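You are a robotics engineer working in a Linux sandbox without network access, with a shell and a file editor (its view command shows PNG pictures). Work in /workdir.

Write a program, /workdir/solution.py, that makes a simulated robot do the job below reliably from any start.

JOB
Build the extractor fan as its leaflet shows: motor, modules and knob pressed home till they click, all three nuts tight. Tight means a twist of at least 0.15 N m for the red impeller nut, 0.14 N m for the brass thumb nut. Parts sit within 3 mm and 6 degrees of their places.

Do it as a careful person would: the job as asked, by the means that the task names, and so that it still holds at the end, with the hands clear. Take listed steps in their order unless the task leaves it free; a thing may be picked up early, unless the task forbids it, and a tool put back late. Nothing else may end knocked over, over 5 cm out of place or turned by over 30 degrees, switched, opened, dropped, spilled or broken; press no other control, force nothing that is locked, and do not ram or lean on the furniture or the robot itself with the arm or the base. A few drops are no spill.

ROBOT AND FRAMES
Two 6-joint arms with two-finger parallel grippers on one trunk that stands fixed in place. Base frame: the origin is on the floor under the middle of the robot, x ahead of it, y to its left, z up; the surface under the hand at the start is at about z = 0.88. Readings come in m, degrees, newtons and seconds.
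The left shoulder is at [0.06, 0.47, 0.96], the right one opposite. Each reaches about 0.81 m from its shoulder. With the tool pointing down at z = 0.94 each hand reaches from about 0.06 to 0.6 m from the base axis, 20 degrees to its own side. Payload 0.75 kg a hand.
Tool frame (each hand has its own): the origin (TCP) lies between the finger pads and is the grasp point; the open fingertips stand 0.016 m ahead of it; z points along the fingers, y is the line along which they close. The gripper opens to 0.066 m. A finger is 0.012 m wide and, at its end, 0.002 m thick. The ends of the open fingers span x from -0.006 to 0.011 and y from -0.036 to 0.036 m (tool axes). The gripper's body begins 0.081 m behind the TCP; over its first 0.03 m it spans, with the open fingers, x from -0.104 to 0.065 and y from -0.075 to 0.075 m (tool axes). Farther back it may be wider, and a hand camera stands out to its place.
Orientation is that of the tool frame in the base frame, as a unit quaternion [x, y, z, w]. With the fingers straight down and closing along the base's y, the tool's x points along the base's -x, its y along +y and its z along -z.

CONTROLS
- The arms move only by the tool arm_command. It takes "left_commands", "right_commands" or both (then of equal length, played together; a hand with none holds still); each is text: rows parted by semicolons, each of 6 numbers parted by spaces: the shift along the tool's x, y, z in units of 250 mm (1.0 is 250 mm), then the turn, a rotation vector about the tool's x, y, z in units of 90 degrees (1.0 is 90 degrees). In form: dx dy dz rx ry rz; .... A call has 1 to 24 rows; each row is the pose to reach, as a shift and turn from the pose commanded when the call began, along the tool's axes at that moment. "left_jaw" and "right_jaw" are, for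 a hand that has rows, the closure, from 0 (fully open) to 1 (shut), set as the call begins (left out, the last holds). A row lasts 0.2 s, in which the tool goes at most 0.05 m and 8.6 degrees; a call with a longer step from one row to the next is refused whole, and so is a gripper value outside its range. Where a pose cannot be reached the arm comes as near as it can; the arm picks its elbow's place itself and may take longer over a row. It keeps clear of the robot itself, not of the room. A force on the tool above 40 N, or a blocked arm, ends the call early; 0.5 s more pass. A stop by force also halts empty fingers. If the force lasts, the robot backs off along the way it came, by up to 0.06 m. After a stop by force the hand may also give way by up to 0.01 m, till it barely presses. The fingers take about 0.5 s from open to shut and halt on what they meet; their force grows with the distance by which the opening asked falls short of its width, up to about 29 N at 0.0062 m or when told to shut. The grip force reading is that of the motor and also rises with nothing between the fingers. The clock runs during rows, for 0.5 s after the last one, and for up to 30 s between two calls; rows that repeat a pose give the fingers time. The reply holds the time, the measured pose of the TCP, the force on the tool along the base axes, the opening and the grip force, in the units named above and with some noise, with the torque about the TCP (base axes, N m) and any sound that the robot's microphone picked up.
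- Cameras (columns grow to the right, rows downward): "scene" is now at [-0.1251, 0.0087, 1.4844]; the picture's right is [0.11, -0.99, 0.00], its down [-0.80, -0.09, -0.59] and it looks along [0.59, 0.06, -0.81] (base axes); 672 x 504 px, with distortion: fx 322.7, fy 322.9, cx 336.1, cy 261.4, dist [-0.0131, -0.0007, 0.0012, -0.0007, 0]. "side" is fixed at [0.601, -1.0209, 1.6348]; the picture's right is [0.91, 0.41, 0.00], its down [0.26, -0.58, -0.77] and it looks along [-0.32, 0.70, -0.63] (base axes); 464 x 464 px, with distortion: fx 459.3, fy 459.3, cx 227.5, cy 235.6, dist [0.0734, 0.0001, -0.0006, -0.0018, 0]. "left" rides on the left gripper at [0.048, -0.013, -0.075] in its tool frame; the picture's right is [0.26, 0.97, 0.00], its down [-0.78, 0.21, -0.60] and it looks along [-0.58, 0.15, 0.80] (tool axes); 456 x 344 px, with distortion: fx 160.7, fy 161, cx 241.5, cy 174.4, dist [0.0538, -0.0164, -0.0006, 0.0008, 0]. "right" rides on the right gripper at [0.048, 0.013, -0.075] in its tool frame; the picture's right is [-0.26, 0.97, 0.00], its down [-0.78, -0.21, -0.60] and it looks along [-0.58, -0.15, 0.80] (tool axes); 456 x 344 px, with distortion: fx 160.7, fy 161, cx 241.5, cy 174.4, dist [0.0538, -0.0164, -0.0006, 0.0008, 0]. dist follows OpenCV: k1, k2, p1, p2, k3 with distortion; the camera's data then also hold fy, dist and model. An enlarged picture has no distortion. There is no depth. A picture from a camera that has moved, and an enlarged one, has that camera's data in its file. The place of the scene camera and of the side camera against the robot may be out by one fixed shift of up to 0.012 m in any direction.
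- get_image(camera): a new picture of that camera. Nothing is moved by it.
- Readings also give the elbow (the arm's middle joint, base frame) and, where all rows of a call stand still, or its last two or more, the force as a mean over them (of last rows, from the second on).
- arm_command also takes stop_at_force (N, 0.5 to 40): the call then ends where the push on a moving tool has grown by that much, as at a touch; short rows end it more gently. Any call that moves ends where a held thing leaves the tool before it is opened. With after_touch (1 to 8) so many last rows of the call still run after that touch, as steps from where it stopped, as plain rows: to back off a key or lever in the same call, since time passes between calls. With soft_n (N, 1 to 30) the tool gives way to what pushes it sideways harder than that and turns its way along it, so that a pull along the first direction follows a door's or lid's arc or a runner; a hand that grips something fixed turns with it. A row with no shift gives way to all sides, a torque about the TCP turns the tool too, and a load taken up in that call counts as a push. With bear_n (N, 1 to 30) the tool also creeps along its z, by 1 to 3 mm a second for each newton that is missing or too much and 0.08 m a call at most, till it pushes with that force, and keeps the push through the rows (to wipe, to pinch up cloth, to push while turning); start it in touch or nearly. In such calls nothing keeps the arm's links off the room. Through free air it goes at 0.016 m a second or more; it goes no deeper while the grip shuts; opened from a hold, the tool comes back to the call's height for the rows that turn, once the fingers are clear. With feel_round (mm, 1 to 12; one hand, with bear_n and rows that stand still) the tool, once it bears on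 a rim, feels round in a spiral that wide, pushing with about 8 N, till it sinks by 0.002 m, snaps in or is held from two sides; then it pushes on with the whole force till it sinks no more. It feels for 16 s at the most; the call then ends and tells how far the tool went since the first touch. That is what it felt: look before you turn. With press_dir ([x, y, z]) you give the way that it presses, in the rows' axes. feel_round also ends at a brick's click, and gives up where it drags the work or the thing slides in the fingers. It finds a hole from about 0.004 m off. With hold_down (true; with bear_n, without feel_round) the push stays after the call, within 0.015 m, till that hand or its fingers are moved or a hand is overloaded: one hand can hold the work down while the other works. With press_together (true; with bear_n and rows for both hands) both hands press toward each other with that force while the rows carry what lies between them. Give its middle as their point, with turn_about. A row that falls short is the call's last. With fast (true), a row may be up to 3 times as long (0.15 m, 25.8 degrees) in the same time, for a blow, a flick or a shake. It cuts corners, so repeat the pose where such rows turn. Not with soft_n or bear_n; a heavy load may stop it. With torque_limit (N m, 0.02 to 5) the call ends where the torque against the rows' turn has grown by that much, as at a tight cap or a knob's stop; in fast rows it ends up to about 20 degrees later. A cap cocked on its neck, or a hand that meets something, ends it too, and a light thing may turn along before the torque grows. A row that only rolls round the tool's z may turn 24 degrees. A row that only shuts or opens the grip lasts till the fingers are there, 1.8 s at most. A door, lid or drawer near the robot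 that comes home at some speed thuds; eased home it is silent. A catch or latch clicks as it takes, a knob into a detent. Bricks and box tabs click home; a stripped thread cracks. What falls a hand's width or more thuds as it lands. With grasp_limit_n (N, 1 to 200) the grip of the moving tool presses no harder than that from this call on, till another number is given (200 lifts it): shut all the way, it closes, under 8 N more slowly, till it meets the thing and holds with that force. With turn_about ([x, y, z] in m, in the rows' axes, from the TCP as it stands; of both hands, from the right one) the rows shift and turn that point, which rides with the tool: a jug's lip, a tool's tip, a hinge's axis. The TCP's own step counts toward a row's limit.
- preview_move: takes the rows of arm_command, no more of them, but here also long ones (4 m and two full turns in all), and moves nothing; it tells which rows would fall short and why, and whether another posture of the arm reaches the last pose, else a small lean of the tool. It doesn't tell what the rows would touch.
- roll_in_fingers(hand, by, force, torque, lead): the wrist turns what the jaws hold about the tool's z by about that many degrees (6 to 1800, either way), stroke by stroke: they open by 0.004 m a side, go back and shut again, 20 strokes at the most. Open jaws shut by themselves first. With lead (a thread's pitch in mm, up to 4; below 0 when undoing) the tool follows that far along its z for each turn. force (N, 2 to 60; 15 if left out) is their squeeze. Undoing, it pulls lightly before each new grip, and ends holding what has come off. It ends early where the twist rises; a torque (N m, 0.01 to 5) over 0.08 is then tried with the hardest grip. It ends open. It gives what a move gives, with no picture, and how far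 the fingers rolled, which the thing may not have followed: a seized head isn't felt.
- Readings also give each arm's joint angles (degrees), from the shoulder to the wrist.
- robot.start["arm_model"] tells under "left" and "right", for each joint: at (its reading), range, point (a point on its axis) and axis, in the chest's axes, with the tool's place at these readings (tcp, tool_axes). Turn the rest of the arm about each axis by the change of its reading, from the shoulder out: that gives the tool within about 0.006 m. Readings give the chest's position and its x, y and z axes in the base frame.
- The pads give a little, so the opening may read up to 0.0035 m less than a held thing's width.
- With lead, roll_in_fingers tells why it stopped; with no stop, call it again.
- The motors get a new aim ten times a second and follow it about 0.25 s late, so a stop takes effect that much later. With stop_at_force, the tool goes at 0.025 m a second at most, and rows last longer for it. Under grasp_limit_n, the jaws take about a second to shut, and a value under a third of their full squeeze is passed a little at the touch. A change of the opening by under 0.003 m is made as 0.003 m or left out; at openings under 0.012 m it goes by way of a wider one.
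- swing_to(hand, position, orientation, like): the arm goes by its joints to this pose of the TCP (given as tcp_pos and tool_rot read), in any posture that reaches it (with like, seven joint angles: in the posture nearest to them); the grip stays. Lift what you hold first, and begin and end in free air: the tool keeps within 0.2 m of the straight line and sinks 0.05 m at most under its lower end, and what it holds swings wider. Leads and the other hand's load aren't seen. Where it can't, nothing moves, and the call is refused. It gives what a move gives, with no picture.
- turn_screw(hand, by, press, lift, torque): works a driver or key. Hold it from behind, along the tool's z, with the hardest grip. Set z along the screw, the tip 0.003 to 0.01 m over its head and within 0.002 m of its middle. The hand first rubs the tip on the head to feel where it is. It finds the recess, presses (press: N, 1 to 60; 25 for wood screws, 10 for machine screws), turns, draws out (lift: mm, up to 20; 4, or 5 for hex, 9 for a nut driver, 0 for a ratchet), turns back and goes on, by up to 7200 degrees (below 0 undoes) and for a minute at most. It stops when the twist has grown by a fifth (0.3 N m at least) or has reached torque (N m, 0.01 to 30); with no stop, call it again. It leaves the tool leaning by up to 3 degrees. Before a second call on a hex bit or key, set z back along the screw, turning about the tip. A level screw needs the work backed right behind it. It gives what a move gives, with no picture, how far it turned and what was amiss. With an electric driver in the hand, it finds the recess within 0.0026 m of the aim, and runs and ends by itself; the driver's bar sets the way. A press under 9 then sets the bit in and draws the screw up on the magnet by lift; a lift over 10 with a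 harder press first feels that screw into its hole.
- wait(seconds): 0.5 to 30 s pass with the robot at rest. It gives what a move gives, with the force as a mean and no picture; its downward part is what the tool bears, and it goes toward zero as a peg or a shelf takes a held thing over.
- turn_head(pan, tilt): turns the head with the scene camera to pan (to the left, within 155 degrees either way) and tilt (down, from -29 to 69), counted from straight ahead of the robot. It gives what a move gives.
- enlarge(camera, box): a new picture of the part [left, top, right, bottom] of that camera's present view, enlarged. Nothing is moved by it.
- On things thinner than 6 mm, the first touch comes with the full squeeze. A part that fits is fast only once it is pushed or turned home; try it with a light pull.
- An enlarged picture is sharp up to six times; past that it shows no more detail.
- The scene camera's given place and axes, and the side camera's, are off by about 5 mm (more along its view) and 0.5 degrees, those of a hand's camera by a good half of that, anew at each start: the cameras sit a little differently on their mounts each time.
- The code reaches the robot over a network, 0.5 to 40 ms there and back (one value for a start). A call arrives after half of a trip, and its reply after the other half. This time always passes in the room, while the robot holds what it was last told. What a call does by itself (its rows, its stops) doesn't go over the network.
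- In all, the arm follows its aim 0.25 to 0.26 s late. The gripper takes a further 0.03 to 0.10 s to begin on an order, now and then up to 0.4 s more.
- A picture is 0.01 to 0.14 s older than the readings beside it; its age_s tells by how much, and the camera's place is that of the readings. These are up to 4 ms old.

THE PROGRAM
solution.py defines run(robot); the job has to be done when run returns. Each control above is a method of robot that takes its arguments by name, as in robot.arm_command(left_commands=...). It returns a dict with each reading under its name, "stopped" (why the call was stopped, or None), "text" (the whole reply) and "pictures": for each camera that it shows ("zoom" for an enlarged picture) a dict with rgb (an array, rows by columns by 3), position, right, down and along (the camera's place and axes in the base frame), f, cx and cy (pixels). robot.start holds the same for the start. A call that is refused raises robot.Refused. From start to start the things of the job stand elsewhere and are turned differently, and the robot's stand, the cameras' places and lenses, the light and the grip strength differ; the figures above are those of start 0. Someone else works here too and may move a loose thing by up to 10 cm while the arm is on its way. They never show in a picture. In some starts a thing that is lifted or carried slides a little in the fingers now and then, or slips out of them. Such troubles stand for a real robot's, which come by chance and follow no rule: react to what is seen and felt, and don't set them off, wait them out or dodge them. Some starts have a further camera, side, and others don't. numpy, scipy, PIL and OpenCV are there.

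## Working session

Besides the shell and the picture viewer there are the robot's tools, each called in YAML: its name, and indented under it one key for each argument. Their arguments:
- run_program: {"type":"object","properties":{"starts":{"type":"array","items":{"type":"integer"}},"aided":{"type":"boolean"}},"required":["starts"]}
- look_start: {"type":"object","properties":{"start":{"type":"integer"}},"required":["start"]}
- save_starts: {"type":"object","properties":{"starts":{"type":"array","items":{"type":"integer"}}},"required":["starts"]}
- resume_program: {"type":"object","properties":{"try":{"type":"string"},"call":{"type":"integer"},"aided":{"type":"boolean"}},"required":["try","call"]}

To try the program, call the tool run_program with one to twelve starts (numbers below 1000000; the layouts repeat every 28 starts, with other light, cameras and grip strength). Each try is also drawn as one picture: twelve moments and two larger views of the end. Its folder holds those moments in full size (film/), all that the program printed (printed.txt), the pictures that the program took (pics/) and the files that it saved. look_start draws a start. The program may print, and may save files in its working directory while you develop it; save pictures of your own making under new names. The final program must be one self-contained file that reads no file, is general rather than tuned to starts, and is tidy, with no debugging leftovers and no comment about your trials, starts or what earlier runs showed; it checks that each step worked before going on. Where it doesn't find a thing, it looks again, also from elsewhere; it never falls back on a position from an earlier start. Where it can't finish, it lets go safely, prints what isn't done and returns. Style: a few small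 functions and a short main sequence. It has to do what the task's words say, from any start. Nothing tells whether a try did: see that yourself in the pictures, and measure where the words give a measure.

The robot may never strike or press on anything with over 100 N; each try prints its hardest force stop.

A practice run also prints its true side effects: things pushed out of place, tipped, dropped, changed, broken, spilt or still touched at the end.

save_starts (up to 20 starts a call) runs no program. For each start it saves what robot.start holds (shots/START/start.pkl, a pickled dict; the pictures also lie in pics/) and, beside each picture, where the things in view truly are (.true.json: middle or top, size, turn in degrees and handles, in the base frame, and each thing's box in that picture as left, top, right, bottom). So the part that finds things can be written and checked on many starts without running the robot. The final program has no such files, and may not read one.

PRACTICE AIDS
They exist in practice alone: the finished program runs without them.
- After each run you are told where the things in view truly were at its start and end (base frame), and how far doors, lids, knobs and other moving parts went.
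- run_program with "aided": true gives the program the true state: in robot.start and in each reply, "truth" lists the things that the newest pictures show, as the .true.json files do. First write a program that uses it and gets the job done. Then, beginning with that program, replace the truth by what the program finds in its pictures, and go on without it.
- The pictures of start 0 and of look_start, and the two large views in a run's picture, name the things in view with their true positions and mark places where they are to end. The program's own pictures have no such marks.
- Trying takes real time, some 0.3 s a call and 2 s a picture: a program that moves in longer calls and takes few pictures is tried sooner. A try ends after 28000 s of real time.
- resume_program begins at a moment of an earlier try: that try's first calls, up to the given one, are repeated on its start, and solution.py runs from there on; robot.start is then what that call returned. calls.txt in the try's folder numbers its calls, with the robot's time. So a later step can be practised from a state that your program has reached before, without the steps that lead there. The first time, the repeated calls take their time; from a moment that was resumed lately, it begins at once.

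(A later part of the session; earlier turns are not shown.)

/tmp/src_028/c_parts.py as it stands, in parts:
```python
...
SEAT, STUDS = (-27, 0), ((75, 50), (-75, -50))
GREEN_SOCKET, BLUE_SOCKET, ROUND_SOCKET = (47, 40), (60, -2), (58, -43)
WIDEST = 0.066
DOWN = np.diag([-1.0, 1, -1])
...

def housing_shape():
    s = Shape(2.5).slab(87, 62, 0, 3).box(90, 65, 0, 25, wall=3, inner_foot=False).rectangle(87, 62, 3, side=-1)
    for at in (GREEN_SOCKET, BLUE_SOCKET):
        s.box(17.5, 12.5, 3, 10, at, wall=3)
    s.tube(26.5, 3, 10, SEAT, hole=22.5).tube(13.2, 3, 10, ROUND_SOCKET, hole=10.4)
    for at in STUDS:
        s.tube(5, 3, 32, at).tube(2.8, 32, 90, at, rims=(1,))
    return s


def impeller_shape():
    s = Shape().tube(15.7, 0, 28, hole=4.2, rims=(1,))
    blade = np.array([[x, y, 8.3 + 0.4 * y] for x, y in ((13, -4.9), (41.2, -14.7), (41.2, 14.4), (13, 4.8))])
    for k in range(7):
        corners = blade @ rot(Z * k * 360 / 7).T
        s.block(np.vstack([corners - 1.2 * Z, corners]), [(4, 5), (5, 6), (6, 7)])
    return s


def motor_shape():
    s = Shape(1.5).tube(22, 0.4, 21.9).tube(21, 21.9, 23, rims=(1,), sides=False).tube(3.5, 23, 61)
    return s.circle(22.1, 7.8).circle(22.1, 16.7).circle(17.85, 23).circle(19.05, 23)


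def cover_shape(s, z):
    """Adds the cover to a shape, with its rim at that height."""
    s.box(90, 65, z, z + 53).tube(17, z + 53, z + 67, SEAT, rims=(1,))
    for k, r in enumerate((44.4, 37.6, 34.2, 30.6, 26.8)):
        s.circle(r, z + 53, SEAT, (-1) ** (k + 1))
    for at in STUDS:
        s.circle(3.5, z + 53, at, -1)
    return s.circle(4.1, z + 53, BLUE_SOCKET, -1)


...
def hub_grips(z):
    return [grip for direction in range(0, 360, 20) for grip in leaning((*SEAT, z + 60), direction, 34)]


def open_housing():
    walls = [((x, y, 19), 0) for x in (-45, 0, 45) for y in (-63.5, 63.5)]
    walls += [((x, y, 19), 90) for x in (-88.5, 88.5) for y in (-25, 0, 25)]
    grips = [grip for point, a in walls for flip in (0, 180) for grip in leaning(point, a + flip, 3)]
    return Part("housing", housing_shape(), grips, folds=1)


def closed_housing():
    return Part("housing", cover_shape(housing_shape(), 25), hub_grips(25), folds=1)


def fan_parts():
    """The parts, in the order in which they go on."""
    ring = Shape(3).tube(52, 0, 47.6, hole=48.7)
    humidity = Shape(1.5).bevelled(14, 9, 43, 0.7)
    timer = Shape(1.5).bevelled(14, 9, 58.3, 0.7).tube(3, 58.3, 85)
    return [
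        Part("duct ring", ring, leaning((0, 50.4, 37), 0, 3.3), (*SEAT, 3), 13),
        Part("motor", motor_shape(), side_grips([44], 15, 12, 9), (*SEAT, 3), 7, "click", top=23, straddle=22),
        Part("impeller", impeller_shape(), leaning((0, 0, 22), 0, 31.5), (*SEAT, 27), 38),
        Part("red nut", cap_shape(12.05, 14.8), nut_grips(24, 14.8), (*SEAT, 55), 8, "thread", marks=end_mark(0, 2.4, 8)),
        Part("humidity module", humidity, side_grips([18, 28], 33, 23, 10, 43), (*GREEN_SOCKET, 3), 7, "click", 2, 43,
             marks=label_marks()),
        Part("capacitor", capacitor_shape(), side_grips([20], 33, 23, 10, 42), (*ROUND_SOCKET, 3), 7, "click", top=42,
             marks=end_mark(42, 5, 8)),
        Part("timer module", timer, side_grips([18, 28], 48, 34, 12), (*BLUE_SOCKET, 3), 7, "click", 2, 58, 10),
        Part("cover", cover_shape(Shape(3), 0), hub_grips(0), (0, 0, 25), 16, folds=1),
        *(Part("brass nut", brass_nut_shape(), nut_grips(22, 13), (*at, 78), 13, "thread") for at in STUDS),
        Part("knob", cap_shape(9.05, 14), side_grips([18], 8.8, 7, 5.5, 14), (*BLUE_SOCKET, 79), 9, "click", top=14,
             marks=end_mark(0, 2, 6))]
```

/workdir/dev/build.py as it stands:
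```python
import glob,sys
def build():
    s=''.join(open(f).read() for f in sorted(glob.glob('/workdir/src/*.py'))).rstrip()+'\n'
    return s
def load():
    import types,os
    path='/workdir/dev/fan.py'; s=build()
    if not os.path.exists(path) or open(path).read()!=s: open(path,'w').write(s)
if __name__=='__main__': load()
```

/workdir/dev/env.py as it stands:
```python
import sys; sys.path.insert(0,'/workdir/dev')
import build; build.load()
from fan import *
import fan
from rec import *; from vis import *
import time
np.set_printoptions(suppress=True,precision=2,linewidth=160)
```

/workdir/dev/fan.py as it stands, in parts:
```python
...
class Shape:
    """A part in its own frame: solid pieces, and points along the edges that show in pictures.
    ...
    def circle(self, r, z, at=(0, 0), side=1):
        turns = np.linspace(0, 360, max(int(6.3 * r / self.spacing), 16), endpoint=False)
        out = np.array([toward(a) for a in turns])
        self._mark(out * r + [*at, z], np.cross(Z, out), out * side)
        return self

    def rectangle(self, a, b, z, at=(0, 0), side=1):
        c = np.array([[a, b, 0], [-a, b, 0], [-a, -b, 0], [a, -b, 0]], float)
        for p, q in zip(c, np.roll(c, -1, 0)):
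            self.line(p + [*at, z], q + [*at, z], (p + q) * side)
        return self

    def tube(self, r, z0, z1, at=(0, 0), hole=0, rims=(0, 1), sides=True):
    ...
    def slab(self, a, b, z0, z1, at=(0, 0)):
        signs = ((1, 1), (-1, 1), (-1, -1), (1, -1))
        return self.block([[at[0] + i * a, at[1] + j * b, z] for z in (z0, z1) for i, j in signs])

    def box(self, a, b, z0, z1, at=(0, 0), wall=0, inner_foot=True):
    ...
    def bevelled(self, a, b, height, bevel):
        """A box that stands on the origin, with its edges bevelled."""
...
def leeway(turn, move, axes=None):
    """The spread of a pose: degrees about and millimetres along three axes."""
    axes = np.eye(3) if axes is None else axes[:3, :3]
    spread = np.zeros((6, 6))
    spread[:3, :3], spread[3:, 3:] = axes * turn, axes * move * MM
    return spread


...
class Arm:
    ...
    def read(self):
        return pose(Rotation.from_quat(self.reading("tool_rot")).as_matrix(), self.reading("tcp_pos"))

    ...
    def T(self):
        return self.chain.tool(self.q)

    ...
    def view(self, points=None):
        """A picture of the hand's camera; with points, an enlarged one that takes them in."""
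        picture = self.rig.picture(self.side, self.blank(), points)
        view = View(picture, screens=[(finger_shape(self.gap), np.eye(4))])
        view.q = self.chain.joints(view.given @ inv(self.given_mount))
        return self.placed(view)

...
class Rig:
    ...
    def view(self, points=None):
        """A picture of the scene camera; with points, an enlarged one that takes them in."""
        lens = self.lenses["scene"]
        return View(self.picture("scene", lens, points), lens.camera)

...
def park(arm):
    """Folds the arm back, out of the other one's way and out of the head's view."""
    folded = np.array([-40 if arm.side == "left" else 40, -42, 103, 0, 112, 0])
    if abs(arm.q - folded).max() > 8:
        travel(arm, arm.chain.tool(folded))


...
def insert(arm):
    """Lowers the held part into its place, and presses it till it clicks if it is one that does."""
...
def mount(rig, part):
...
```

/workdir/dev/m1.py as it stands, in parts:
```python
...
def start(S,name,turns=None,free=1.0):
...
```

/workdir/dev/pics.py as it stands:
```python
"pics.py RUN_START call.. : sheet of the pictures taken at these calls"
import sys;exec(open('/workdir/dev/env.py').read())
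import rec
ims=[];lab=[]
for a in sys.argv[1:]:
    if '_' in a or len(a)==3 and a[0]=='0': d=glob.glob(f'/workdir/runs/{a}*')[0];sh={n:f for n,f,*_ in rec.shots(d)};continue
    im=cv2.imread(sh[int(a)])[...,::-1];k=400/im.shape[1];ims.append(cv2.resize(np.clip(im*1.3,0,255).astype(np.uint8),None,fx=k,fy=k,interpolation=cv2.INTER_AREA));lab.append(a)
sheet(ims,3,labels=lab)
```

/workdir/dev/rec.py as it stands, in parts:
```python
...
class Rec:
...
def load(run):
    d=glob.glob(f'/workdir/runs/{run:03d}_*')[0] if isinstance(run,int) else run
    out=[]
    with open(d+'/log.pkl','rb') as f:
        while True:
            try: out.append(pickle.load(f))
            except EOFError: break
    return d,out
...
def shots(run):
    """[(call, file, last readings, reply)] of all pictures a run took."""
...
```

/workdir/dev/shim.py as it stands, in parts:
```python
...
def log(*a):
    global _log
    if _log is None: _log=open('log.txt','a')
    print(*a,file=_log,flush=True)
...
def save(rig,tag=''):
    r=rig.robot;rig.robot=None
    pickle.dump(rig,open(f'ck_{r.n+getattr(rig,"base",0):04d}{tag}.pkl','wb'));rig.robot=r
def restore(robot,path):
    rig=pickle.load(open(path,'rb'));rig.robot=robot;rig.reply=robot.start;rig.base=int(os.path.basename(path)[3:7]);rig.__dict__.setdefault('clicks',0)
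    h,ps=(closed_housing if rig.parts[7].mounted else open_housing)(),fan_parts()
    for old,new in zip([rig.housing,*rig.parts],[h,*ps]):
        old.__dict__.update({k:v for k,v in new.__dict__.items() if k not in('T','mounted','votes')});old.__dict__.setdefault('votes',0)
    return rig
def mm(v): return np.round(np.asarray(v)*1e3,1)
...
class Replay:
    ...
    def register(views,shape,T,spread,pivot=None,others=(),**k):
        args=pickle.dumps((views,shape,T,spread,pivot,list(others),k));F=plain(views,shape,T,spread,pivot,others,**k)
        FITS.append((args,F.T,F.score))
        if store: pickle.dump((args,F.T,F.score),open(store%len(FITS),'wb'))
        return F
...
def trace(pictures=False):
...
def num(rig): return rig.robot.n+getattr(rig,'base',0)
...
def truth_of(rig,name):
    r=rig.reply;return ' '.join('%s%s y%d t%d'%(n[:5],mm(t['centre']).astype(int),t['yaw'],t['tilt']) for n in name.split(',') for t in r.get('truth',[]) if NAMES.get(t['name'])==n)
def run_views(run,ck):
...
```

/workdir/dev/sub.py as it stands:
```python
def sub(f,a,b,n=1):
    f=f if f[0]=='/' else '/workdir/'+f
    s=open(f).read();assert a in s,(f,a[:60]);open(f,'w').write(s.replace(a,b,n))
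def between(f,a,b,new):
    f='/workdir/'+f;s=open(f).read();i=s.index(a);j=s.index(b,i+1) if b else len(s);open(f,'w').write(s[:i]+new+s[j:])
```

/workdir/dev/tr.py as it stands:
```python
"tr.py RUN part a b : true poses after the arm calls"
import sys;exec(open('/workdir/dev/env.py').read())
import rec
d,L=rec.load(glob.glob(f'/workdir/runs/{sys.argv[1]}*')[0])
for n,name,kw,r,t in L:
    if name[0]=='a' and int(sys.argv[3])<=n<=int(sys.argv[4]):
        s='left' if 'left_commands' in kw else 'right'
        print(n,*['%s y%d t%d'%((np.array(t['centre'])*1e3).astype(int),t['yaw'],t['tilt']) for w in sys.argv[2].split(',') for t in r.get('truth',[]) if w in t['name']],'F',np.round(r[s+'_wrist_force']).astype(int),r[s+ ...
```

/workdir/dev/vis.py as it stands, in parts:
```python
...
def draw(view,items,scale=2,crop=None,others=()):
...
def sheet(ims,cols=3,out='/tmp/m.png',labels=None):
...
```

```bash
cd /workdir && grep -v "settle\|  housing\|look_in_hand\|look_at " runs/032_start5/log.txt | sed 's/  */ /g' | cut -c1-130; tail -12 runs/032_start5/log.txt| sed 's/  */ /g' | cut -c1-130
```

```text
#318 456 plan capacitor: right lean 34 h 33 q [ 90. 28. 97. -64. 65. 117.] stop [248. -95. 889.]
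#327 479 take_hold gap 18.1
#339 495 plan capacitor: right lean 0 h 33 q [63. 16. 94. -0. 71. 3.] stop False
#345 505 take_hold gap 18.5
#351 510 place_seen 0.66 [ 1.8 -5.7 24.9] mm [-0.4 -0.8 -0. ] deg
#354 511 place_seen 0.66 [-1.6 0.1 17.8] mm [ 0. -0. 0.] deg
#359 > ['heard: snap']
#359 519 press 3 ((12, 20),) at [294.6 -35.4 935.8] F [ 2. 2. 18.] clicks 3
#359 519 enter 
#359 519 press 3 () at [294.6 -35.4 935.8] F [ 2. 2. 18.] clicks 3
#359 519 height_above [ 0.6 -0.1 0.3]
#362 523 insert h 0.3 clicks 3
DONE capacitor capac[294 -41 914] y179 t1 housi[339 16 934] y-91 t0
#362 523 plan timer module: left lean 12 h 48 q [ -39. 15. 92. -10. 65. -126.] stop False
#369 538 take_hold gap 17.0
#375 544 place_seen 0.44 [ 0.7 -1.4 23.2] mm [0.1 0.6 0.5] deg
#378 546 place_seen 0.42 [ 0.8 -1.2 17.2] mm [0.2 0.5 0.1] deg
#386 > ['heard: snap']
#386 557 press 4 ((12, 20),) at [334.2 -35.9 950.7] F [-4. 4. 27.] clicks 4
#386 557 enter 
#386 557 press 4 () at [334.2 -35.9 950.7] F [-4. 4. 27.] clicks 4
#386 557 height_above [-0.2 0.1 -0.5]
#389 562 insert h -0.5 clicks 4
DONE timer module timer[336 -43 936] y-91 t0 housi[339 16 934] y-91 t0
#389 562 plan cover: left lean 0 h 60 q [-27. -9. 119. 0. 69. 2.] stop False
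#395 573 take_hold gap 37.0
#401 581 place_seen 0.67 [-0.5 0.9 26. ] mm [0.6 1.5 0.1] deg
#404 583 place_seen 0.66 [-0.9 -0.4 24.6] mm [0.1 0.9 0.1] deg
#406 586 height_above [ 1. -0.4 12.4]
#407 588 height_above [ 1.2 -0.6 9.2]
#407 588 enter 
#409 590 height_above [ 1.2 -0.4 -1. ]
#412 594 insert h -1.0 clicks 4
DONE cover cover[339 16 948] y-91 t0 housi[339 16 934] y-91 t0
#412 594 plan brass nut: right lean 0 h 8 q [ 57. -1. 122. 0. 59. 2.] stop False
#419 607 take_hold gap 20.7
#425 612 place_seen 0.77 [ 0.7 -0.7 34.7] mm [-0.3 -0.3 0. ] deg
#428 615 place_seen 0.77 [-0.6 0.7 19.5] mm [-0.3 -0.4 -0. ] deg
#439 632 regrip h 7.3 sc 0.65 gap 20.7 clicks 4 brass[387 -60 980] y164 t0 brass[ 457 -246 886] y-9 t0 housi[339 16 934] y-91 t0
#450 649 regrip h 6.2 sc 0.63 gap 20.4 clicks 4 brass[388 -61 979] y-141 t0 brass[ 457 -246 886] y-9 t0 housi[339 15 934] y-91 t0
#464 668 regrip h 5.5 sc 0.62 gap 20.7 clicks 4 brass[388 -61 979] y-81 t0 brass[ 457 -246 886] y-9 t0 housi[339 15 934] y-91 t0
#475 684 regrip h 4.2 sc 0.70 gap 20.7 clicks 4 brass[388 -61 978] y-22 t0 brass[ 457 -246 886] y-9 t0 housi[339 15 934] y-91 t0
#486 701 regrip h 3.6 sc 0.68 gap 20.7 clicks 4 brass[387 -62 977] y38 t0 brass[ 457 -246 886] y-9 t0 housi[339 14 934] y-92 t0
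#498 718 regrip h 2.8 sc 0.66 gap 20.4 clicks 4 brass[387 -63 976] y98 t0 brass[ 457 -246 886] y-9 t0 housi[340 14 934] y-92 t0
#511 736 regrip h 1.4 sc 0.73 gap 20.7 clicks 4 brass[387 -64 975] y157 t0 brass[ 457 -246 886] y-9 t0 housi[340 13 934] y-92 t0
#522 757 regrip h 1.0 sc 0.67 gap 20.4 clicks 4 brass[387 -64 974] y-143 t0 brass[ 457 -246 886] y-9 t0 housi[340 13 934] y-92 t0
#524 > ['stopped in row 8 (right hand): the torque grew by the amount asked; the commanded pose is now the measured one']
#530 767 regrip h 0.9 sc 0.68 gap 20.4 clicks 4 brass[387 -63 974] y163 t0 brass[ 457 -246 886] y-9 t0 housi[340 13 934] y-92 t0
#536 775 tighten True [0.24 0.15 0.12 0.32]
DONE brass nut brass[387 -63 974] y160 t0 brass[ 457 -246 886] y-9 t0 housi[340 14 934] y-92 t0
#539 778 plan_slide brass nut: left lean -12 [ 81.2 -26.6 0. ] mm [ 0. 0. 20.] deg
#546 792 take_hold gap 37.0
#551 799 slide [-4.1 4.7 0. ] mm [ 0. 0. -0.3] deg
#551 799 plan brass nut: right lean 0 h 8 q [29. 24. 88. 0. 68. 8.] stop False
#558 813 take_hold gap 20.7
#560 > ['stopped in row 2 (right hand): the held thing left the tool; the commanded pose is now the measured one']
 settle [-0.4 -0. 0. ] in 1
#546 792 take_hold gap 37.0
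 housing left 0.68 n=741 [-0. -0.4 1. ] mm [-0. -0.2 -0.1] deg
#551 799 slide [-4.1 4.7 0. ] mm [ 0. 0. -0.3] deg
#551 799 plan brass nut: right lean 0 h 8 q [29. 24. 88. 0. 68. 8.] stop False
#554 807 look_at r brass nut 0.69 n=144 at [ 454.3 -244.5 887.1] up [-0.01 -0. 1. ]
 settle [0.4 1.4 0.5] in 1
#556 809 look_at r brass nut 0.61 n=143 at [ 454.3 -244.8 886.9] up [-0.01 0.01 1. ]
 settle [0.6 1.1 1.5] in 1
#558 813 take_hold gap 20.7
#560 > ['stopped in row 2 (right hand): the held thing left the tool; the commanded pose is now the measured one']
#561 816 TROUBLE look_in_hand the brass nut is not in the fingers as it was 0.33
```

```bash
cd /workdir && python dev/tr.py 032 brass,housing 204 221 | sed 's/\[ 457 -246  886\] y-9 t0//'; ls runs/032_start5/*.pkl; python - <<'E'
exec(open('/workdir/dev/env.py').read())
import rec
d,L=rec.load('/workdir/runs/032_start5');print(L[218][3]['text']);print([t for t in L[218][3]['truth'] if 'brass' in t['name'] or 'cover' in t['name'] or 'timer' in t['name']])
E
```

```text
204 [387 -64 974] y-143 t0  [340  13 934] y-92 t0 F [6 8 8] [-0.4, 0.11, -0.03] g20.4
205 [387 -64 974] y-143 t0  [340  13 934] y-92 t0 F [ 8 11 16] [-0.26, 0.34, 0.0] g20.4
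206 [387 -63 974] y163 t0  [340  13 934] y-92 t0 F [-1 -2  2] [0.14, -0.26, -0.14] g20.7
207 [387 -63 974] y163 t0  [340  13 934] y-92 t0 F [-2 -2  0] [0.15, 0.01, -0.06] g20.4
208 [387 -63 974] y163 t0  [340  13 934] y-92 t0 F [-2 -2 -1] [0.06, 0.02, 0.01] g31.4
209 [387 -63 974] y163 t0  [340  13 934] y-92 t0 F [-2 -1  1] [-0.11, -0.05, -0.06] g31.4
212 [387 -63 974] y163 t0  [340  13 934] y-92 t0 F [-3 -3  0] [0.13, 0.0, 0.05] g20.4
213 [387 -63 974] y163 t0  [340  13 934] y-92 t0 F [ -9 -12   7] [0.42, -0.13, 0.05] g20.4
214 [387 -63 974] y161 t0  [340  13 934] y-92 t0 F [-10 -13   8] [0.14, -0.21, 0.24] g20.7
215 [387 -63 974] y160 t0  [340  14 934] y-92 t0 F [ 6  6 16] [-0.22, 0.35, 0.15] g20.7
216 [387 -63 974] y160 t0  [340  14 934] y-92 t0 F [-6 -9  8] [0.18, 0.05, 0.12] g20.4
217 [387 -63 974] y160 t0  [340  14 934] y-92 t0 F [-3 -5  8] [0.22, -0.01, 0.32] g20.4
218 [387 -63 974] y160 t0  [340  14 934] y-92 t0 F [-1 -1  1] [-0.06, -0.01, 0.1] g20.4
219 [387 -63 974] y160 t0  [340  14 934] y-92 t0 F [-1 -1  2] [0.02, 0.02, 0.09] g20.4
220 [387 -63 974] y160 t0  [340  14 934] y-92 t0 F [-1 -1 -1] [0.05, -0.01, 0.06] g29.2
221 [387 -63 974] y160 t0  [340  14 934] y-92 t0 F [-15 -20  -9] [0.32, -0.13, 0.03] g29.2
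runs/032_start5/ck_0362_capa.pkl
runs/032_start5/ck_0389_time.pkl
runs/032_start5/ck_0412_cove.pkl
runs/032_start5/ck_0539_bras.pkl
runs/032_start5/ck_0561_fail.pkl
runs/032_start5/log.pkl
clock: 774.6
left_tcp_pos: [0.1474, 0.3878, 1.1737]
left_tool_rot: [0.354, 0.931, -0.051, 0.074]
left_wrist_force: [-2.4, -2.2, -0.3]
left_moment: [-0.2, -0.27, 0.06]
left_finger_gap: 0.0411
left_gripper_force: 0.0
left_joint angles: [37.9, -45.1, 0.0, 103.7, 3.4, 111.5, -2.3]
left_elbow: [-0.075, 0.575, 1.2139]
right_tcp_pos: [0.3877, -0.0595, 0.9845]
right_tool_rot: [0.995, -0.097, 0.013, 0.001]
right_wrist_force: [-1.1, -1.4, 0.9]
right_moment: [-0.06, -0.01, 0.1]
right_finger_gap: 0.0204
right_gripper_force: 33.1
right_joint angles: [51.9, 35.7, 0.0, 51.4, -1.4, 92.2, -117.1]
right_elbow: [0.1981, -0.2939, 1.1691]
right joints allow a turn about the tool's z of: [290.0, -50.0]
chest position: [0.0001, 0.0001, 0.9601]
chest axes: [[1.0, 0.0, 0.0001], [0.0, 1.0, 0.0], [-0.0001, 0.0, 1.0]]
head pan, tilt: [6.1, 60.6]
[{'name': 'fan cover', 'centre': [0.34, 0.014, 0.948], 'size': [0.18, 0.13, 0.067], 'yaw': -92.0, 'tilt': 0, 'foot_top_z': [0.915, 0.982]}, {'name': 'blue timer module', 'centre': [0.336, -0.046, 0.936], 'size': [0.028, 0.018, 0.085], 'yaw': -92.0, 'tilt': 0, 'foot_top_z': [0.893, 0.978]}, {'name': 'brass thumb nut', 'centre': [0.387, -0.063, 0.974], 'size': [0.022, 0.022, 0.013], 'yaw': 160.0, 'tilt': 0, 'foot_top_z': [0.968, 0.981]}, {'name': 'brass thumb nut', 'centre': [0.457, -0.246, 0.886], 'size': [0.022, 0.022, 0.013], 'yaw': -9.0, 'tilt': 0, 'foot_top_z': [0.88, 0.893]}, {'name': 'blue timer knob', 'centre': [0.226, -0.337, 0.896], 'size': [0.018, 0.018, 0.015], 'yaw': 170.0, 'tilt': 0, 'foot_top_z': [0.889, 0.904]}]
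```

```bash
cd /workdir
python - <<'E'
exec(open('/workdir/dev/env.py').read())
import rec
print([(n,kw['camera'][0]) for n,f,last,r,kw in rec.shots('/workdir/runs/032_start5') if 44<n<125])
d,L=rec.load('/workdir/runs/032_start5')
S={}
for e in L[:80]:
    for t in e[3].get('truth',[]):
        if 'size' in t: S[t['name']]=(t['size'],t['foot_top_z'])
for k,v in S.items(): print(k,*v)
E
```

```text
[(47, 'l'), (49, 'l'), (54, 'l'), (56, 'l'), (57, 'l'), (59, 'l'), (60, 'l'), (73, 'l'), (75, 'l'), (80, 'l'), (82, 'l'), (83, 's'), (85, 'l'), (86, 's'), (97, 'r'), (99, 'r'), (104, 'r'), (106, 'r'), (107, 'r'), (109, 'r'), (110, 'r'), (117, 'r'), (118, 'r')]
fan housing [0.18, 0.13, 0.091] [0.889, 0.98]
grey duct ring [0.104, 0.104, 0.048] [0.893, 0.941]
black impeller [0.085, 0.087, 0.028] [0.917, 0.945]
fan cover [0.18, 0.13, 0.067] [0.919, 0.987]
fan motor [0.044, 0.044, 0.062] [0.893, 0.955]
red impeller nut [0.024, 0.024, 0.016] [0.945, 0.961]
blue timer module [0.028, 0.018, 0.085] [0.893, 0.978]
green humidity module [0.028, 0.018, 0.043] [0.893, 0.937]
yellow capacitor [0.02, 0.02, 0.042] [0.893, 0.935]
brass thumb nut [0.022, 0.022, 0.013] [0.88, 0.893]
blue timer knob [0.018, 0.018, 0.015] [0.889, 0.904]
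fan parts board [0.76, 0.22, 0.009] [0.88, 0.889]
toothbrush [0.186, 0.012, 0.016] [0.88, 0.896]
fan leaflet [0.42, 0.193, 0.265] [0.88, 1.145]
spectacles [0.138, 0.05, 0.041] [0.88, 0.921]
tooth mug [0.066, 0.063, 0.095] [0.88, 0.975]
dental retainer [0.062, 0.045, 0.011] [0.879, 0.89]
sensor soap dispenser [0.085, 0.173, 0.172] [0.88, 1.052]
```

```bash
cd /workdir && python dev/pics.py 032_start5 49 59 75 85 86 242
```

```text
Traceback (most recent call last):
  File "/workdir/dev/pics.py", line 7, in <module>
    im=cv2.imread(sh[int(a)])[...,::-1];k=400/im.shape[1];ims.append(cv2.resize(np.clip(im*1.3,0,255).astype(np.uint8),None,fx=k,fy=k,interpolation=cv2.INTER_AREA));lab.append(a)
                  ~~^^^^^^^^
KeyError: 242
```

View /tmp/m.png

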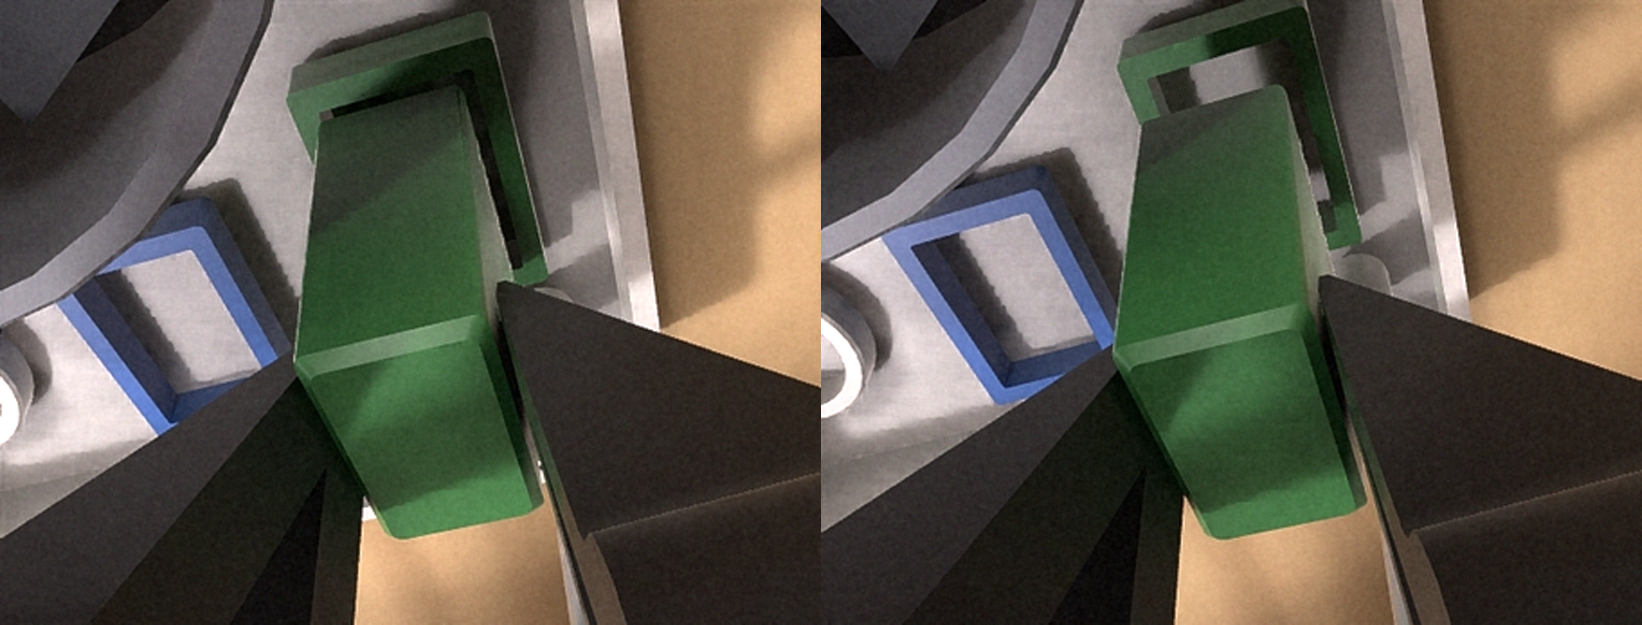

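```bash
cd /workdir && python dev/pics.py 032_start5 49 59 75 85 86 243 || rm /tmp/m.png
```

```text
(no output)
```

View /tmp/m.png

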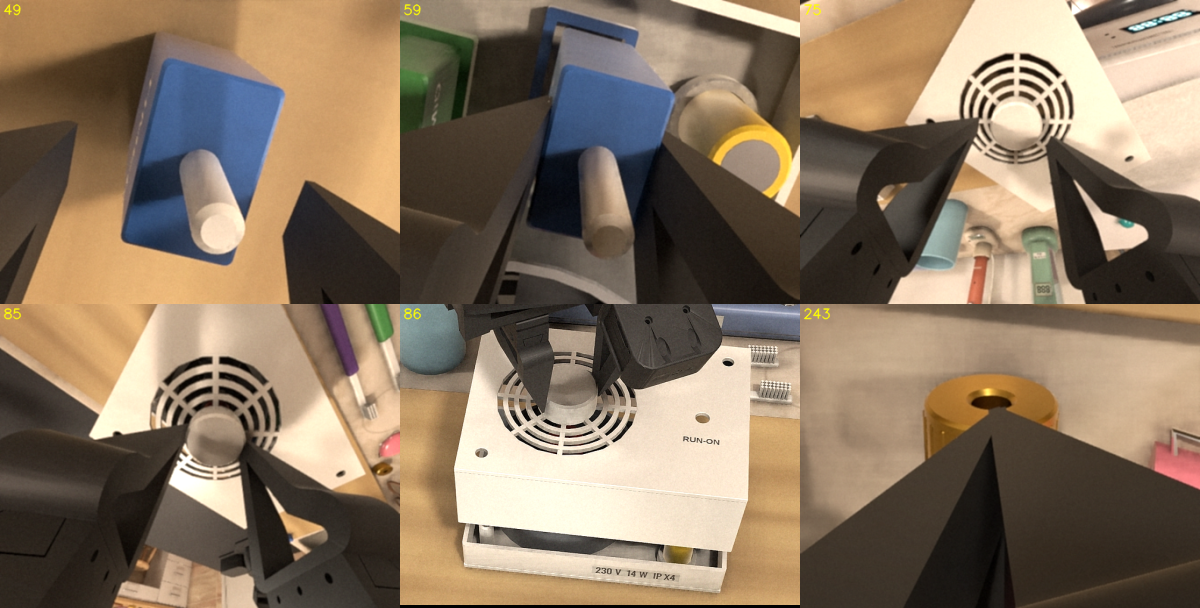

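```bash
cd /workdir && cat dev/bundle.py; cat > /tmp/a.py <<'E'
exec(open('/workdir/dev/env.py').read())
from shim import *
rig,V=run_views('032_start5','032_start5/ck_0362_capa.pkl')
t,c=rig.parts[6],rig.parts[7]
v=[V[k]() for k in(47,49)]
ims=[]
for bev in(.7,1.1,1.5):
  for r in(3,3.5):
    for h in(58,59):
      s=Shape(1.5).bevelled(14,9,h,bev).tube(r,h,84.3).circle(r-.8,85)
      f=[register([w],s,t.T,leeway(2,2.5)) for w in v];print(bev,r,h,[round(x.score,2) for x in f],mm(f[1].T[:3,3]))
ims.append(draw(v[1],[(t.shape,register([v[1]],t.shape,t.T,leeway(2,2.5)).T)],1.7))
w=V[75]();f=register([w],c.shape,c.T,leeway(3,4));print(f.score,mm(f.T[:3,3]));ims.append(draw(w,[(c.shape,f.T)],3,(110,0,400,230)))
sheet(ims,2)
E
python /tmp/a.py
```

```text
from fan import *
def bundle(make,P,obs,fixed=(),iters=4,reach=2.5,sig=2.0):
    """obs: list of dict(views=[..],T=,spread=,others=()). Refines params P (dict)."""
    P=dict(P);P0=dict(P);keys=[k for k in P if k not in fixed]
    for it in range(iters):
        S=make(**P);e=1e-3
        Sp=[make(**{**P,k:P[k]+e}) for k in keys]
        A=np.eye(len(keys))/sig**2*4;b=np.array([P0[k]-P[k] for k in keys])/sig**2*4;sc=[];rs=[]
        for o in obs:
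            F=Fit(o['views'],S,o['T'],o['spread'],others=o.get('others',()),reach=reach);o['T']=T=F.T;sc.append(F.score)
            piv=apply(T,S.corners.mean(0));JJ=[];KK=[];gg=[];ww=[]
            for v in o['views']:
                eye=apply(inv(T),v.eye);rows=S.edges_from(eye)
                m=v.shows(apply(T,rows[:,:3]+.15e-3*rows[:,6:]),[(S,T),*o.get('others',())])
                if m.sum()<4: continue
                uv,n=v.trace(rows[m,:3],rows[m,3:6],T);g,w=v.nearest_edges(uv,n,reach)
                W=apply(T,rows[m,:3]);sl=np.stack([((v.project(W+1e-5*a)-uv)*n).sum(1)*1e5 for a in(X,Y,Z)],1)
                J=np.hstack([np.radians(np.cross(W-piv,sl)),sl])@o['spread']
                K=[]
                for s in Sp:
                    r2=s.edges_from(eye)
                    K.append(((apply(T,r2[m,:3])-W)*sl).sum(1)/e if len(r2)==len(rows) else np.zeros(len(W)))
                JJ.append(J);KK.append(np.array(K).T);gg.append(g);ww.append(w/(1+(g/(reach/2.5))**2)**2)
            if not JJ: continue
            J,K,g,w=map(np.concatenate,(JJ,KK,gg,ww));rs.append(np.sqrt((w*g*g).sum()/w.sum()))
            Hi=inv(J.T@(J*w[:,None])+np.eye(J.shape[1]));B=K.T@(J*w[:,None])
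            A+=K.T@(K*w[:,None])-B@Hi@B.T;b+=K.T@(w*g)-B@Hi@(J.T@(w*g))
        d=np.linalg.solve(A,b)
        for k,x in zip(keys,d): P[k]+=x
    sd=np.sqrt(np.diag(inv(A)))
    print('score %.2f rms %.2f'%(np.mean(sc),np.mean(rs)),' '.join('%s=%.2f%s'%(k,P[k],'(%.1f)'%s if s>.1 else '') for k,s in zip(keys,sd)))
    return P
0.7 3 58 [0.51, 0.51] [385.  158.2 887.1]
0.7 3 59 [0.5, 0.5] [385.  158.2 887.2]
0.7 3.5 58 [0.43, 0.41] [385.  158.  887.7]
0.7 3.5 59 [0.41, 0.41] [385.  158.  886.7]
1.1 3 58 [0.46, 0.47] [385.  158.  887.5]
1.1 3 59 [0.47, 0.49] [385.  157.9 886.6]
1.1 3.5 58 [0.36, 0.38] [385.  157.9 889.3]
1.1 3.5 59 [0.36, 0.38] [385.1 157.9 888.7]
1.5 3 58 [0.46, 0.46] [385.1 157.7 888.3]
1.5 3 59 [0.47, 0.48] [385.  157.8 887.3]
1.5 3.5 58 [0.38, 0.36] [385.2 157.7 890.8]
1.5 3.5 59 [0.34, 0.36] [385.2 157.7 890. ]
0.7647867842150041 [340.8 353.5 886.9]
```

View /tmp/m.png

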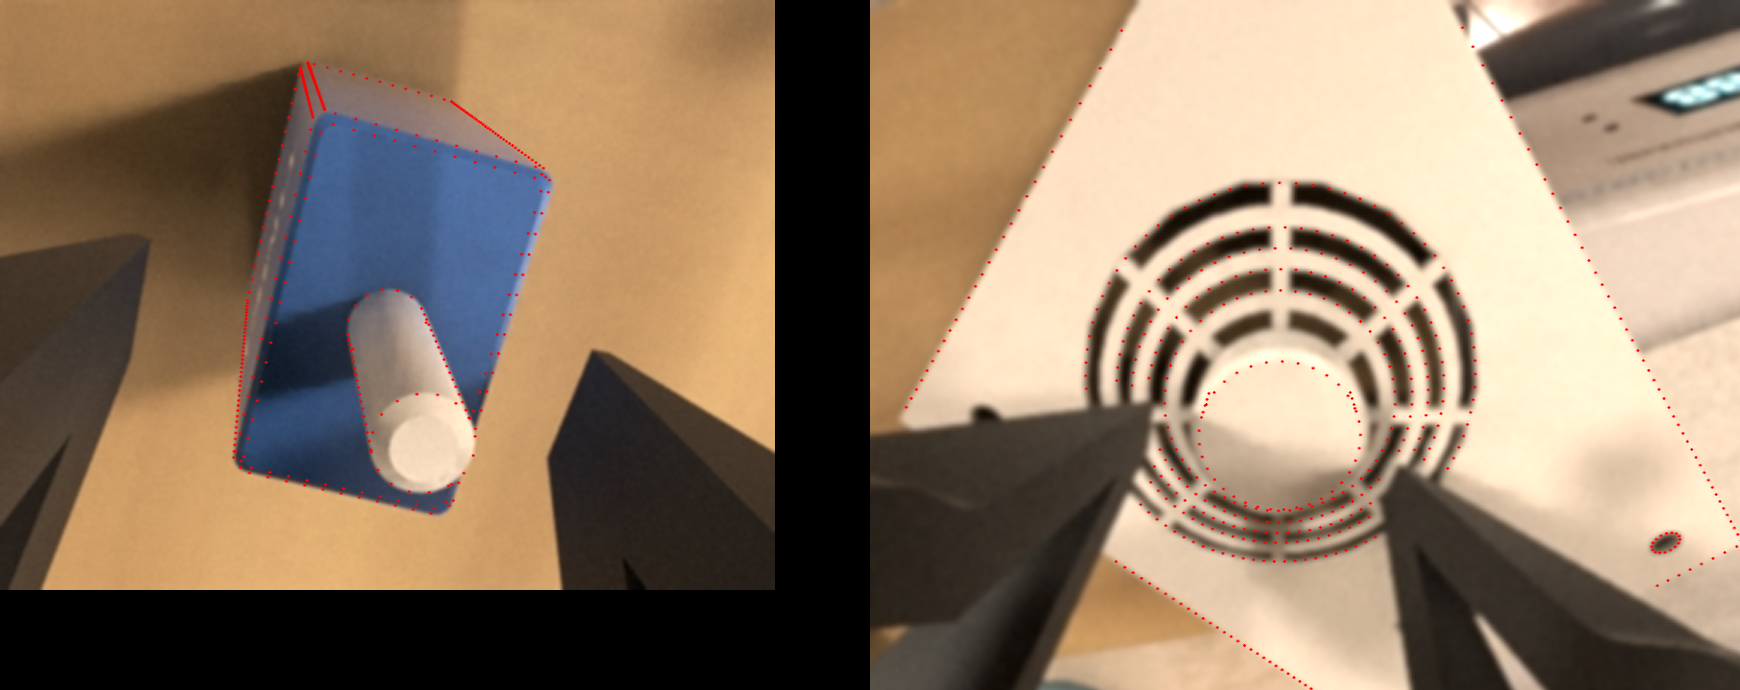

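```bash
cd /workdir && python - <<'E'
import sys;sys.path.insert(0,'dev')
from sub import *
f='src/c_parts.py'
between(f,'def housing_shape','def impeller_shape','''def housing_shape():
    s = Shape(2.5).slab(87, 62, 0, FLOOR).box(90, 65, 0, WALL, wall=3, inner_foot=False).rectangle(87, 62, FLOOR, side=-1)
    for at in (GREEN_SOCKET, BLUE_SOCKET):
        s.box(17.5, 12.5, FLOOR, 11, at, wall=3)
    s.tube(26.5, FLOOR, 11, SEAT, hole=22.5).tube(13.2, FLOOR, 11, ROUND_SOCKET, hole=10.6)
    for at in STUDS:
        s.tube(5, FLOOR, 33, at).tube(2.8, 33, 91, at, rims=(1,))
    return s


''')
sub(f,'WIDEST = 0.066','FLOOR, WALL = 4, 26\nWIDEST = 0.066')
sub(f,'tube(3.5, 23, 61)','tube(3.5, 23, 61.5)')
sub(f,'tube(17, z + 53','tube(19, z + 53')
sub(f,'30.6, 26.8)','30.6, 26.8, 23.3)')
sub(f,'z + 60), direction, 34)','z + 60), direction, 38)')
sub(f,'((x, y, 19), 0)','((x, y, 20), 0)');sub(f,'((x, y, 19), 90)','((x, y, 20), 90)')
sub(f,'cover_shape(housing_shape(), 25), hub_grips(25)','cover_shape(housing_shape(), WALL), hub_grips(WALL)')
sub(f,'(*SEAT, 3)','(*SEAT, FLOOR)',2);sub(f,'_SOCKET, 3), 7','_SOCKET, FLOOR), 7',3)
sub(f,'(*SEAT, 27), 38','(*SEAT, 28), 38');sub(f,'(*SEAT, 55), 8','(*SEAT, 56), 9');sub(f,'(0, 0, 25), 16','(0, 0, WALL), 16')
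sub(f,'(*at, 78), 13','(*at, 79), 12');sub(f,'(*BLUE_SOCKET, 79), 9','(*BLUE_SOCKET, 80), 9')
E
cat > solution.py <<'E'
exec(open('/workdir/dev/env.py').read())
import shim
from shim import *
def run(robot):
    robot=Rec(robot);rig=restore(robot,glob.glob('/workdir/runs/032_start5/ck_0539*.pkl')[0]);trace()
    p=rig.parts[-1];p.marks=()
    try: fan.mount(rig,p)
    except Trouble as e:
        print('#%d'%num(rig),e);save(rig,'_fail');return
    for a in rig.arms: park(a)
    rig.view(rig.housing.corners)
    log('DONE',p.name,truth_of(rig,p.name+',housing'))
E
```

```text
(no output)
```

resume_program:
  try: "032_start5"
  call: 539
  aided: true

```text
start 5: the program ran to its end; ended at 814 s after 24 calls; force stops 0; side effects: none; picture: runs/033_start5/film.png
truly, at the start (base frame, m): fan housing middle [0.332, 0.02, 0.934], turned -90.0 degrees; grey duct ring middle [0.377, -0.155, 0.913], turned -90.0 degrees; black impeller middle [0.384, -0.284, 0.903], turned -90.0 degrees; fan cover middle [0.342, 0.351, 0.922], turned 31.0 degrees; fan motor middle [0.255, -0.277, 0.911], turned -84.0 degrees; red impeller nut middle [0.269, -0.118, 0.897], turned -54.0 degrees; blue timer module middle [0.387, 0.155, 0.931], turned -90.0 degrees; green humidity module middle [0.464, 0.106, 0.894], turned -65.0 degrees; yellow capacitor middle [0.243, -0.006, 0.899], turned 99.0 degrees; brass thumb nut middle [0.229, -0.211, 0.895], turned -125.0 degrees; brass thumb nut middle [0.457, -0.246, 0.886], turned -9.0 degrees; blue timer knob middle [0.226, -0.337, 0.896], turned 170.0 degrees; fan parts board middle [0.332, 0.01, 0.884], turned -90.0 degrees; toothbrush middle [0.471, -0.035, 0.888], turned -92.0 degrees; toothbrush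 middle [0.504, -0.025, 0.888], turned -88.0 degrees; tooth mug middle [0.494, 0.165, 0.928], turned 0.0 degrees
truly, at the end (base frame, m): fan housing middle [0.34, 0.014, 0.934], turned -92.0 degrees; grey duct ring middle [0.341, 0.041, 0.917], turned -30.0 degrees; black impeller middle [0.34, 0.04, 0.931], turned -4.0 degrees; fan cover middle [0.34, 0.014, 0.948], turned -92.0 degrees; fan motor middle [0.341, 0.041, 0.924], turned 161.0 degrees; red impeller nut middle [0.341, 0.041, 0.953], turned -117.0 degrees; blue timer module middle [0.336, -0.046, 0.935], turned -92.0 degrees; green humidity module middle [0.378, -0.035, 0.915], turned -92.0 degrees; yellow capacitor middle [0.295, -0.043, 0.914], turned 178.0 degrees; brass thumb nut middle [0.387, -0.063, 0.974], turned 160.0 degrees; brass thumb nut middle [0.457, -0.246, 0.886], turned -9.0 degrees; blue timer knob middle [0.336, -0.046, 0.977], turned -2.0 degrees; fan leaflet middle [0.328, -0.605, 1.013], turned -88.0 degrees; spectacles middle [0.479, -0.345, 0.901], turned -90.0 degrees; ultrasonic cleaner start button middle [0.536, -0.39, 0.927], slid to -0.0 (shut 0.0, open 0.003)
truly, parts that move: ultraviolet steriliser start button slides from 0 (shut) to 3 (open) mm: -0 at the start, -0 to -0 on the way, -0 at the end; counter top left drawer slides from 0 (shut) to 391 (open) mm: 0 at the start, 0 to 0 on the way, 0 at the end; electric toothbrush button slides from 0 (shut) to 3 (open) mm: -0 at the start, -0 to -0 on the way, -0 at the end; sensor soap dispenser power button slides from 0 (shut) to 3 (open) mm: -0 at the start, -0 to -0 on the way, -0 at the end; ultrasonic cleaner start button slides from 0 (shut) to 3 (open) mm: -0 at the start, -0 to -0 on the way, -0 at the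 end
```

```bash
cd /workdir && grep -v "settle\|  housing" runs/033_start5/log.txt | sed 's/  */ /g' | cut -c1-130; python dev/pics.py 033_start5 5 15 24 || rm /tmp/m.png; python - <<'E'
import pickle,collections
D=collections.defaultdict(list)
for s in range(14):
    for t in pickle.load(open(f'/workdir/shots/{s}/start.pkl','rb')).get('truth',[]) or __import__('json').load(open(f'/workdir/shots/{s}/pics/000_scene.true.json')):
        if isinstance(t,dict) and 'tilt' in t: D[t['name']].append(t['tilt'])
for k,v in D.items():
    if max(v)>0: print(k,v)
E
```

```text
#539 778 plan knob: right lean 12 h 9 q [ 48. -13. 136. -10. 66. -42.] stop False
#541 783 look_at r knob 0.67 n=102 at [ 222.3 -335.1 896.4] up [ 0.02 -0.01 1. ]
#543 785 look_at r knob 0.66 n=103 at [ 222.5 -335. 896.3] up [0.02 0. 1. ]
#545 788 take_hold gap 16.6
#548 790 look_in_hand 0.64 n=67 gap 16.6 [-0.4 0.1 0.1] mm [-0.1 -0.3 0. ] deg
#551 798 look_in_hand 0.62 n=67 gap 16.6 [-0.3 0.2 0.2] mm [-0.2 -0.4 -0. ] deg
#552 798 place_seen 0.62 [ 2.1 -0.1 29. ] mm [-0.3 -0.8 0. ] deg
#554 800 look_in_hand 0.67 n=60 gap 16.6 [-0.4 -0.1 0.1] mm [-1. -0.2 0. ] deg
#555 800 place_seen 0.67 [-0.8 0.9 19.5] mm [-0.8 -0.4 0. ] deg
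#558 > ['heard: snap']
#558 805 press 5 ((12, 20),) at [334.4 -51.3 987.3] F [ -7. -10. 13.] clicks 5
#558 805 enter 
#558 805 press 5 () at [334.4 -51.3 987.3] F [ -7. -10. 13.] clicks 5
#558 805 height_above [-0.8 -0.4 0.2]
#561 809 insert h 0.2 clicks 5
DONE knob knob[336 -46 977] y-2 t0 housi[340 14 934] y-92 t0Traceback (most recent call last):
  File "/workdir/dev/pics.py", line 7, in <module>
    im=cv2.imread(sh[int(a)])[...,::-1];k=400/im.shape[1];ims.append(cv2.resize(np.clip(im*1.3,0,255).astype(np.uint8),None,fx=k,fy=k,interpolation=cv2.INTER_AREA));lab.append(a)
                  ~~^^^^^^^^
KeyError: 5
```

View /tmp/m.png

```text
The path /tmp/m.png does not exist. Please provide a valid path.
```

```bash
cd /workdir && python dev/pics.py 033_start5 4 15 24 || rm /tmp/m.png; head -c 400 shots/0/pics/000_scene.true.json; grep -n "truth\|true" dev/top.py | head -3; ls start0 start0/pics shots/0/pics; ls data 2>/dev/null
```

```text
{"time_s": 0.0, "things": [{"name": "fan housing", "centre": [0.332, 0.02, 0.934], "size": [0.18, 0.13, 0.091], "yaw": -90.0, "tilt": 0, "foot_top_z": [0.889, 0.98], "box": [310, 210, 395, 279]}, {"name": "grey duct ring", "centre": [0.377, -0.155, 0.913], "size": [0.104, 0.104, 0.048], "yaw": -90.0, "tilt": 0, "foot_top_z": [0.889, 0.937], "box": [407, 213, 459, 261]}, {"name": "black impeller", 4:def truth(s):
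6:    for f in sorted(glob.glob(f'/workdir/shots/{s}/pics/*.true.json')):
13:    r=R();r.start=pickle.load(open(f'/workdir/shots/{s}/start.pkl','rb'));r.start['truth']=truth(s);r.n=0
shots/0/pics:
000_left.json
000_left.png
000_left.true.json
000_right.json
000_right.png
000_right.true.json
000_scene.json
000_scene.png
000_scene.true.json
000_side.json
000_side.png
000_side.true.json

start0:
pics

start0/pics:
000_left.json
000_left.png
000_right.json
000_right.png
000_scene.json
000_scene.png
000_side.json
000_side.png
```

View /tmp/m.png

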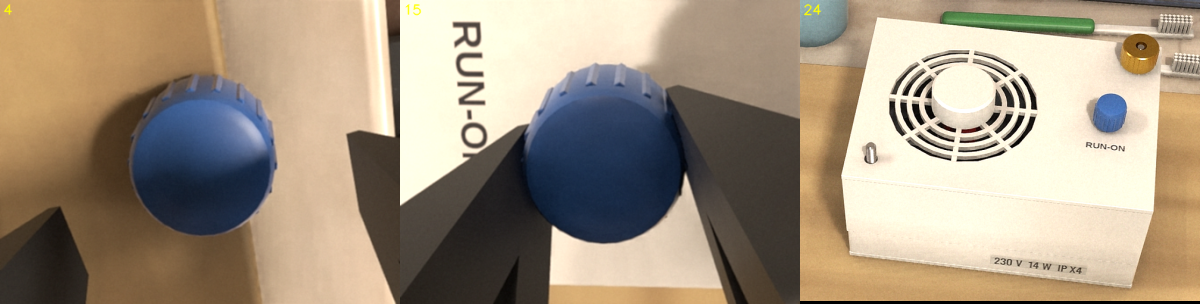

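```bash
cd /workdir
cp runs/022_start28/solution.py solution.py
```

```text
(no output)
```

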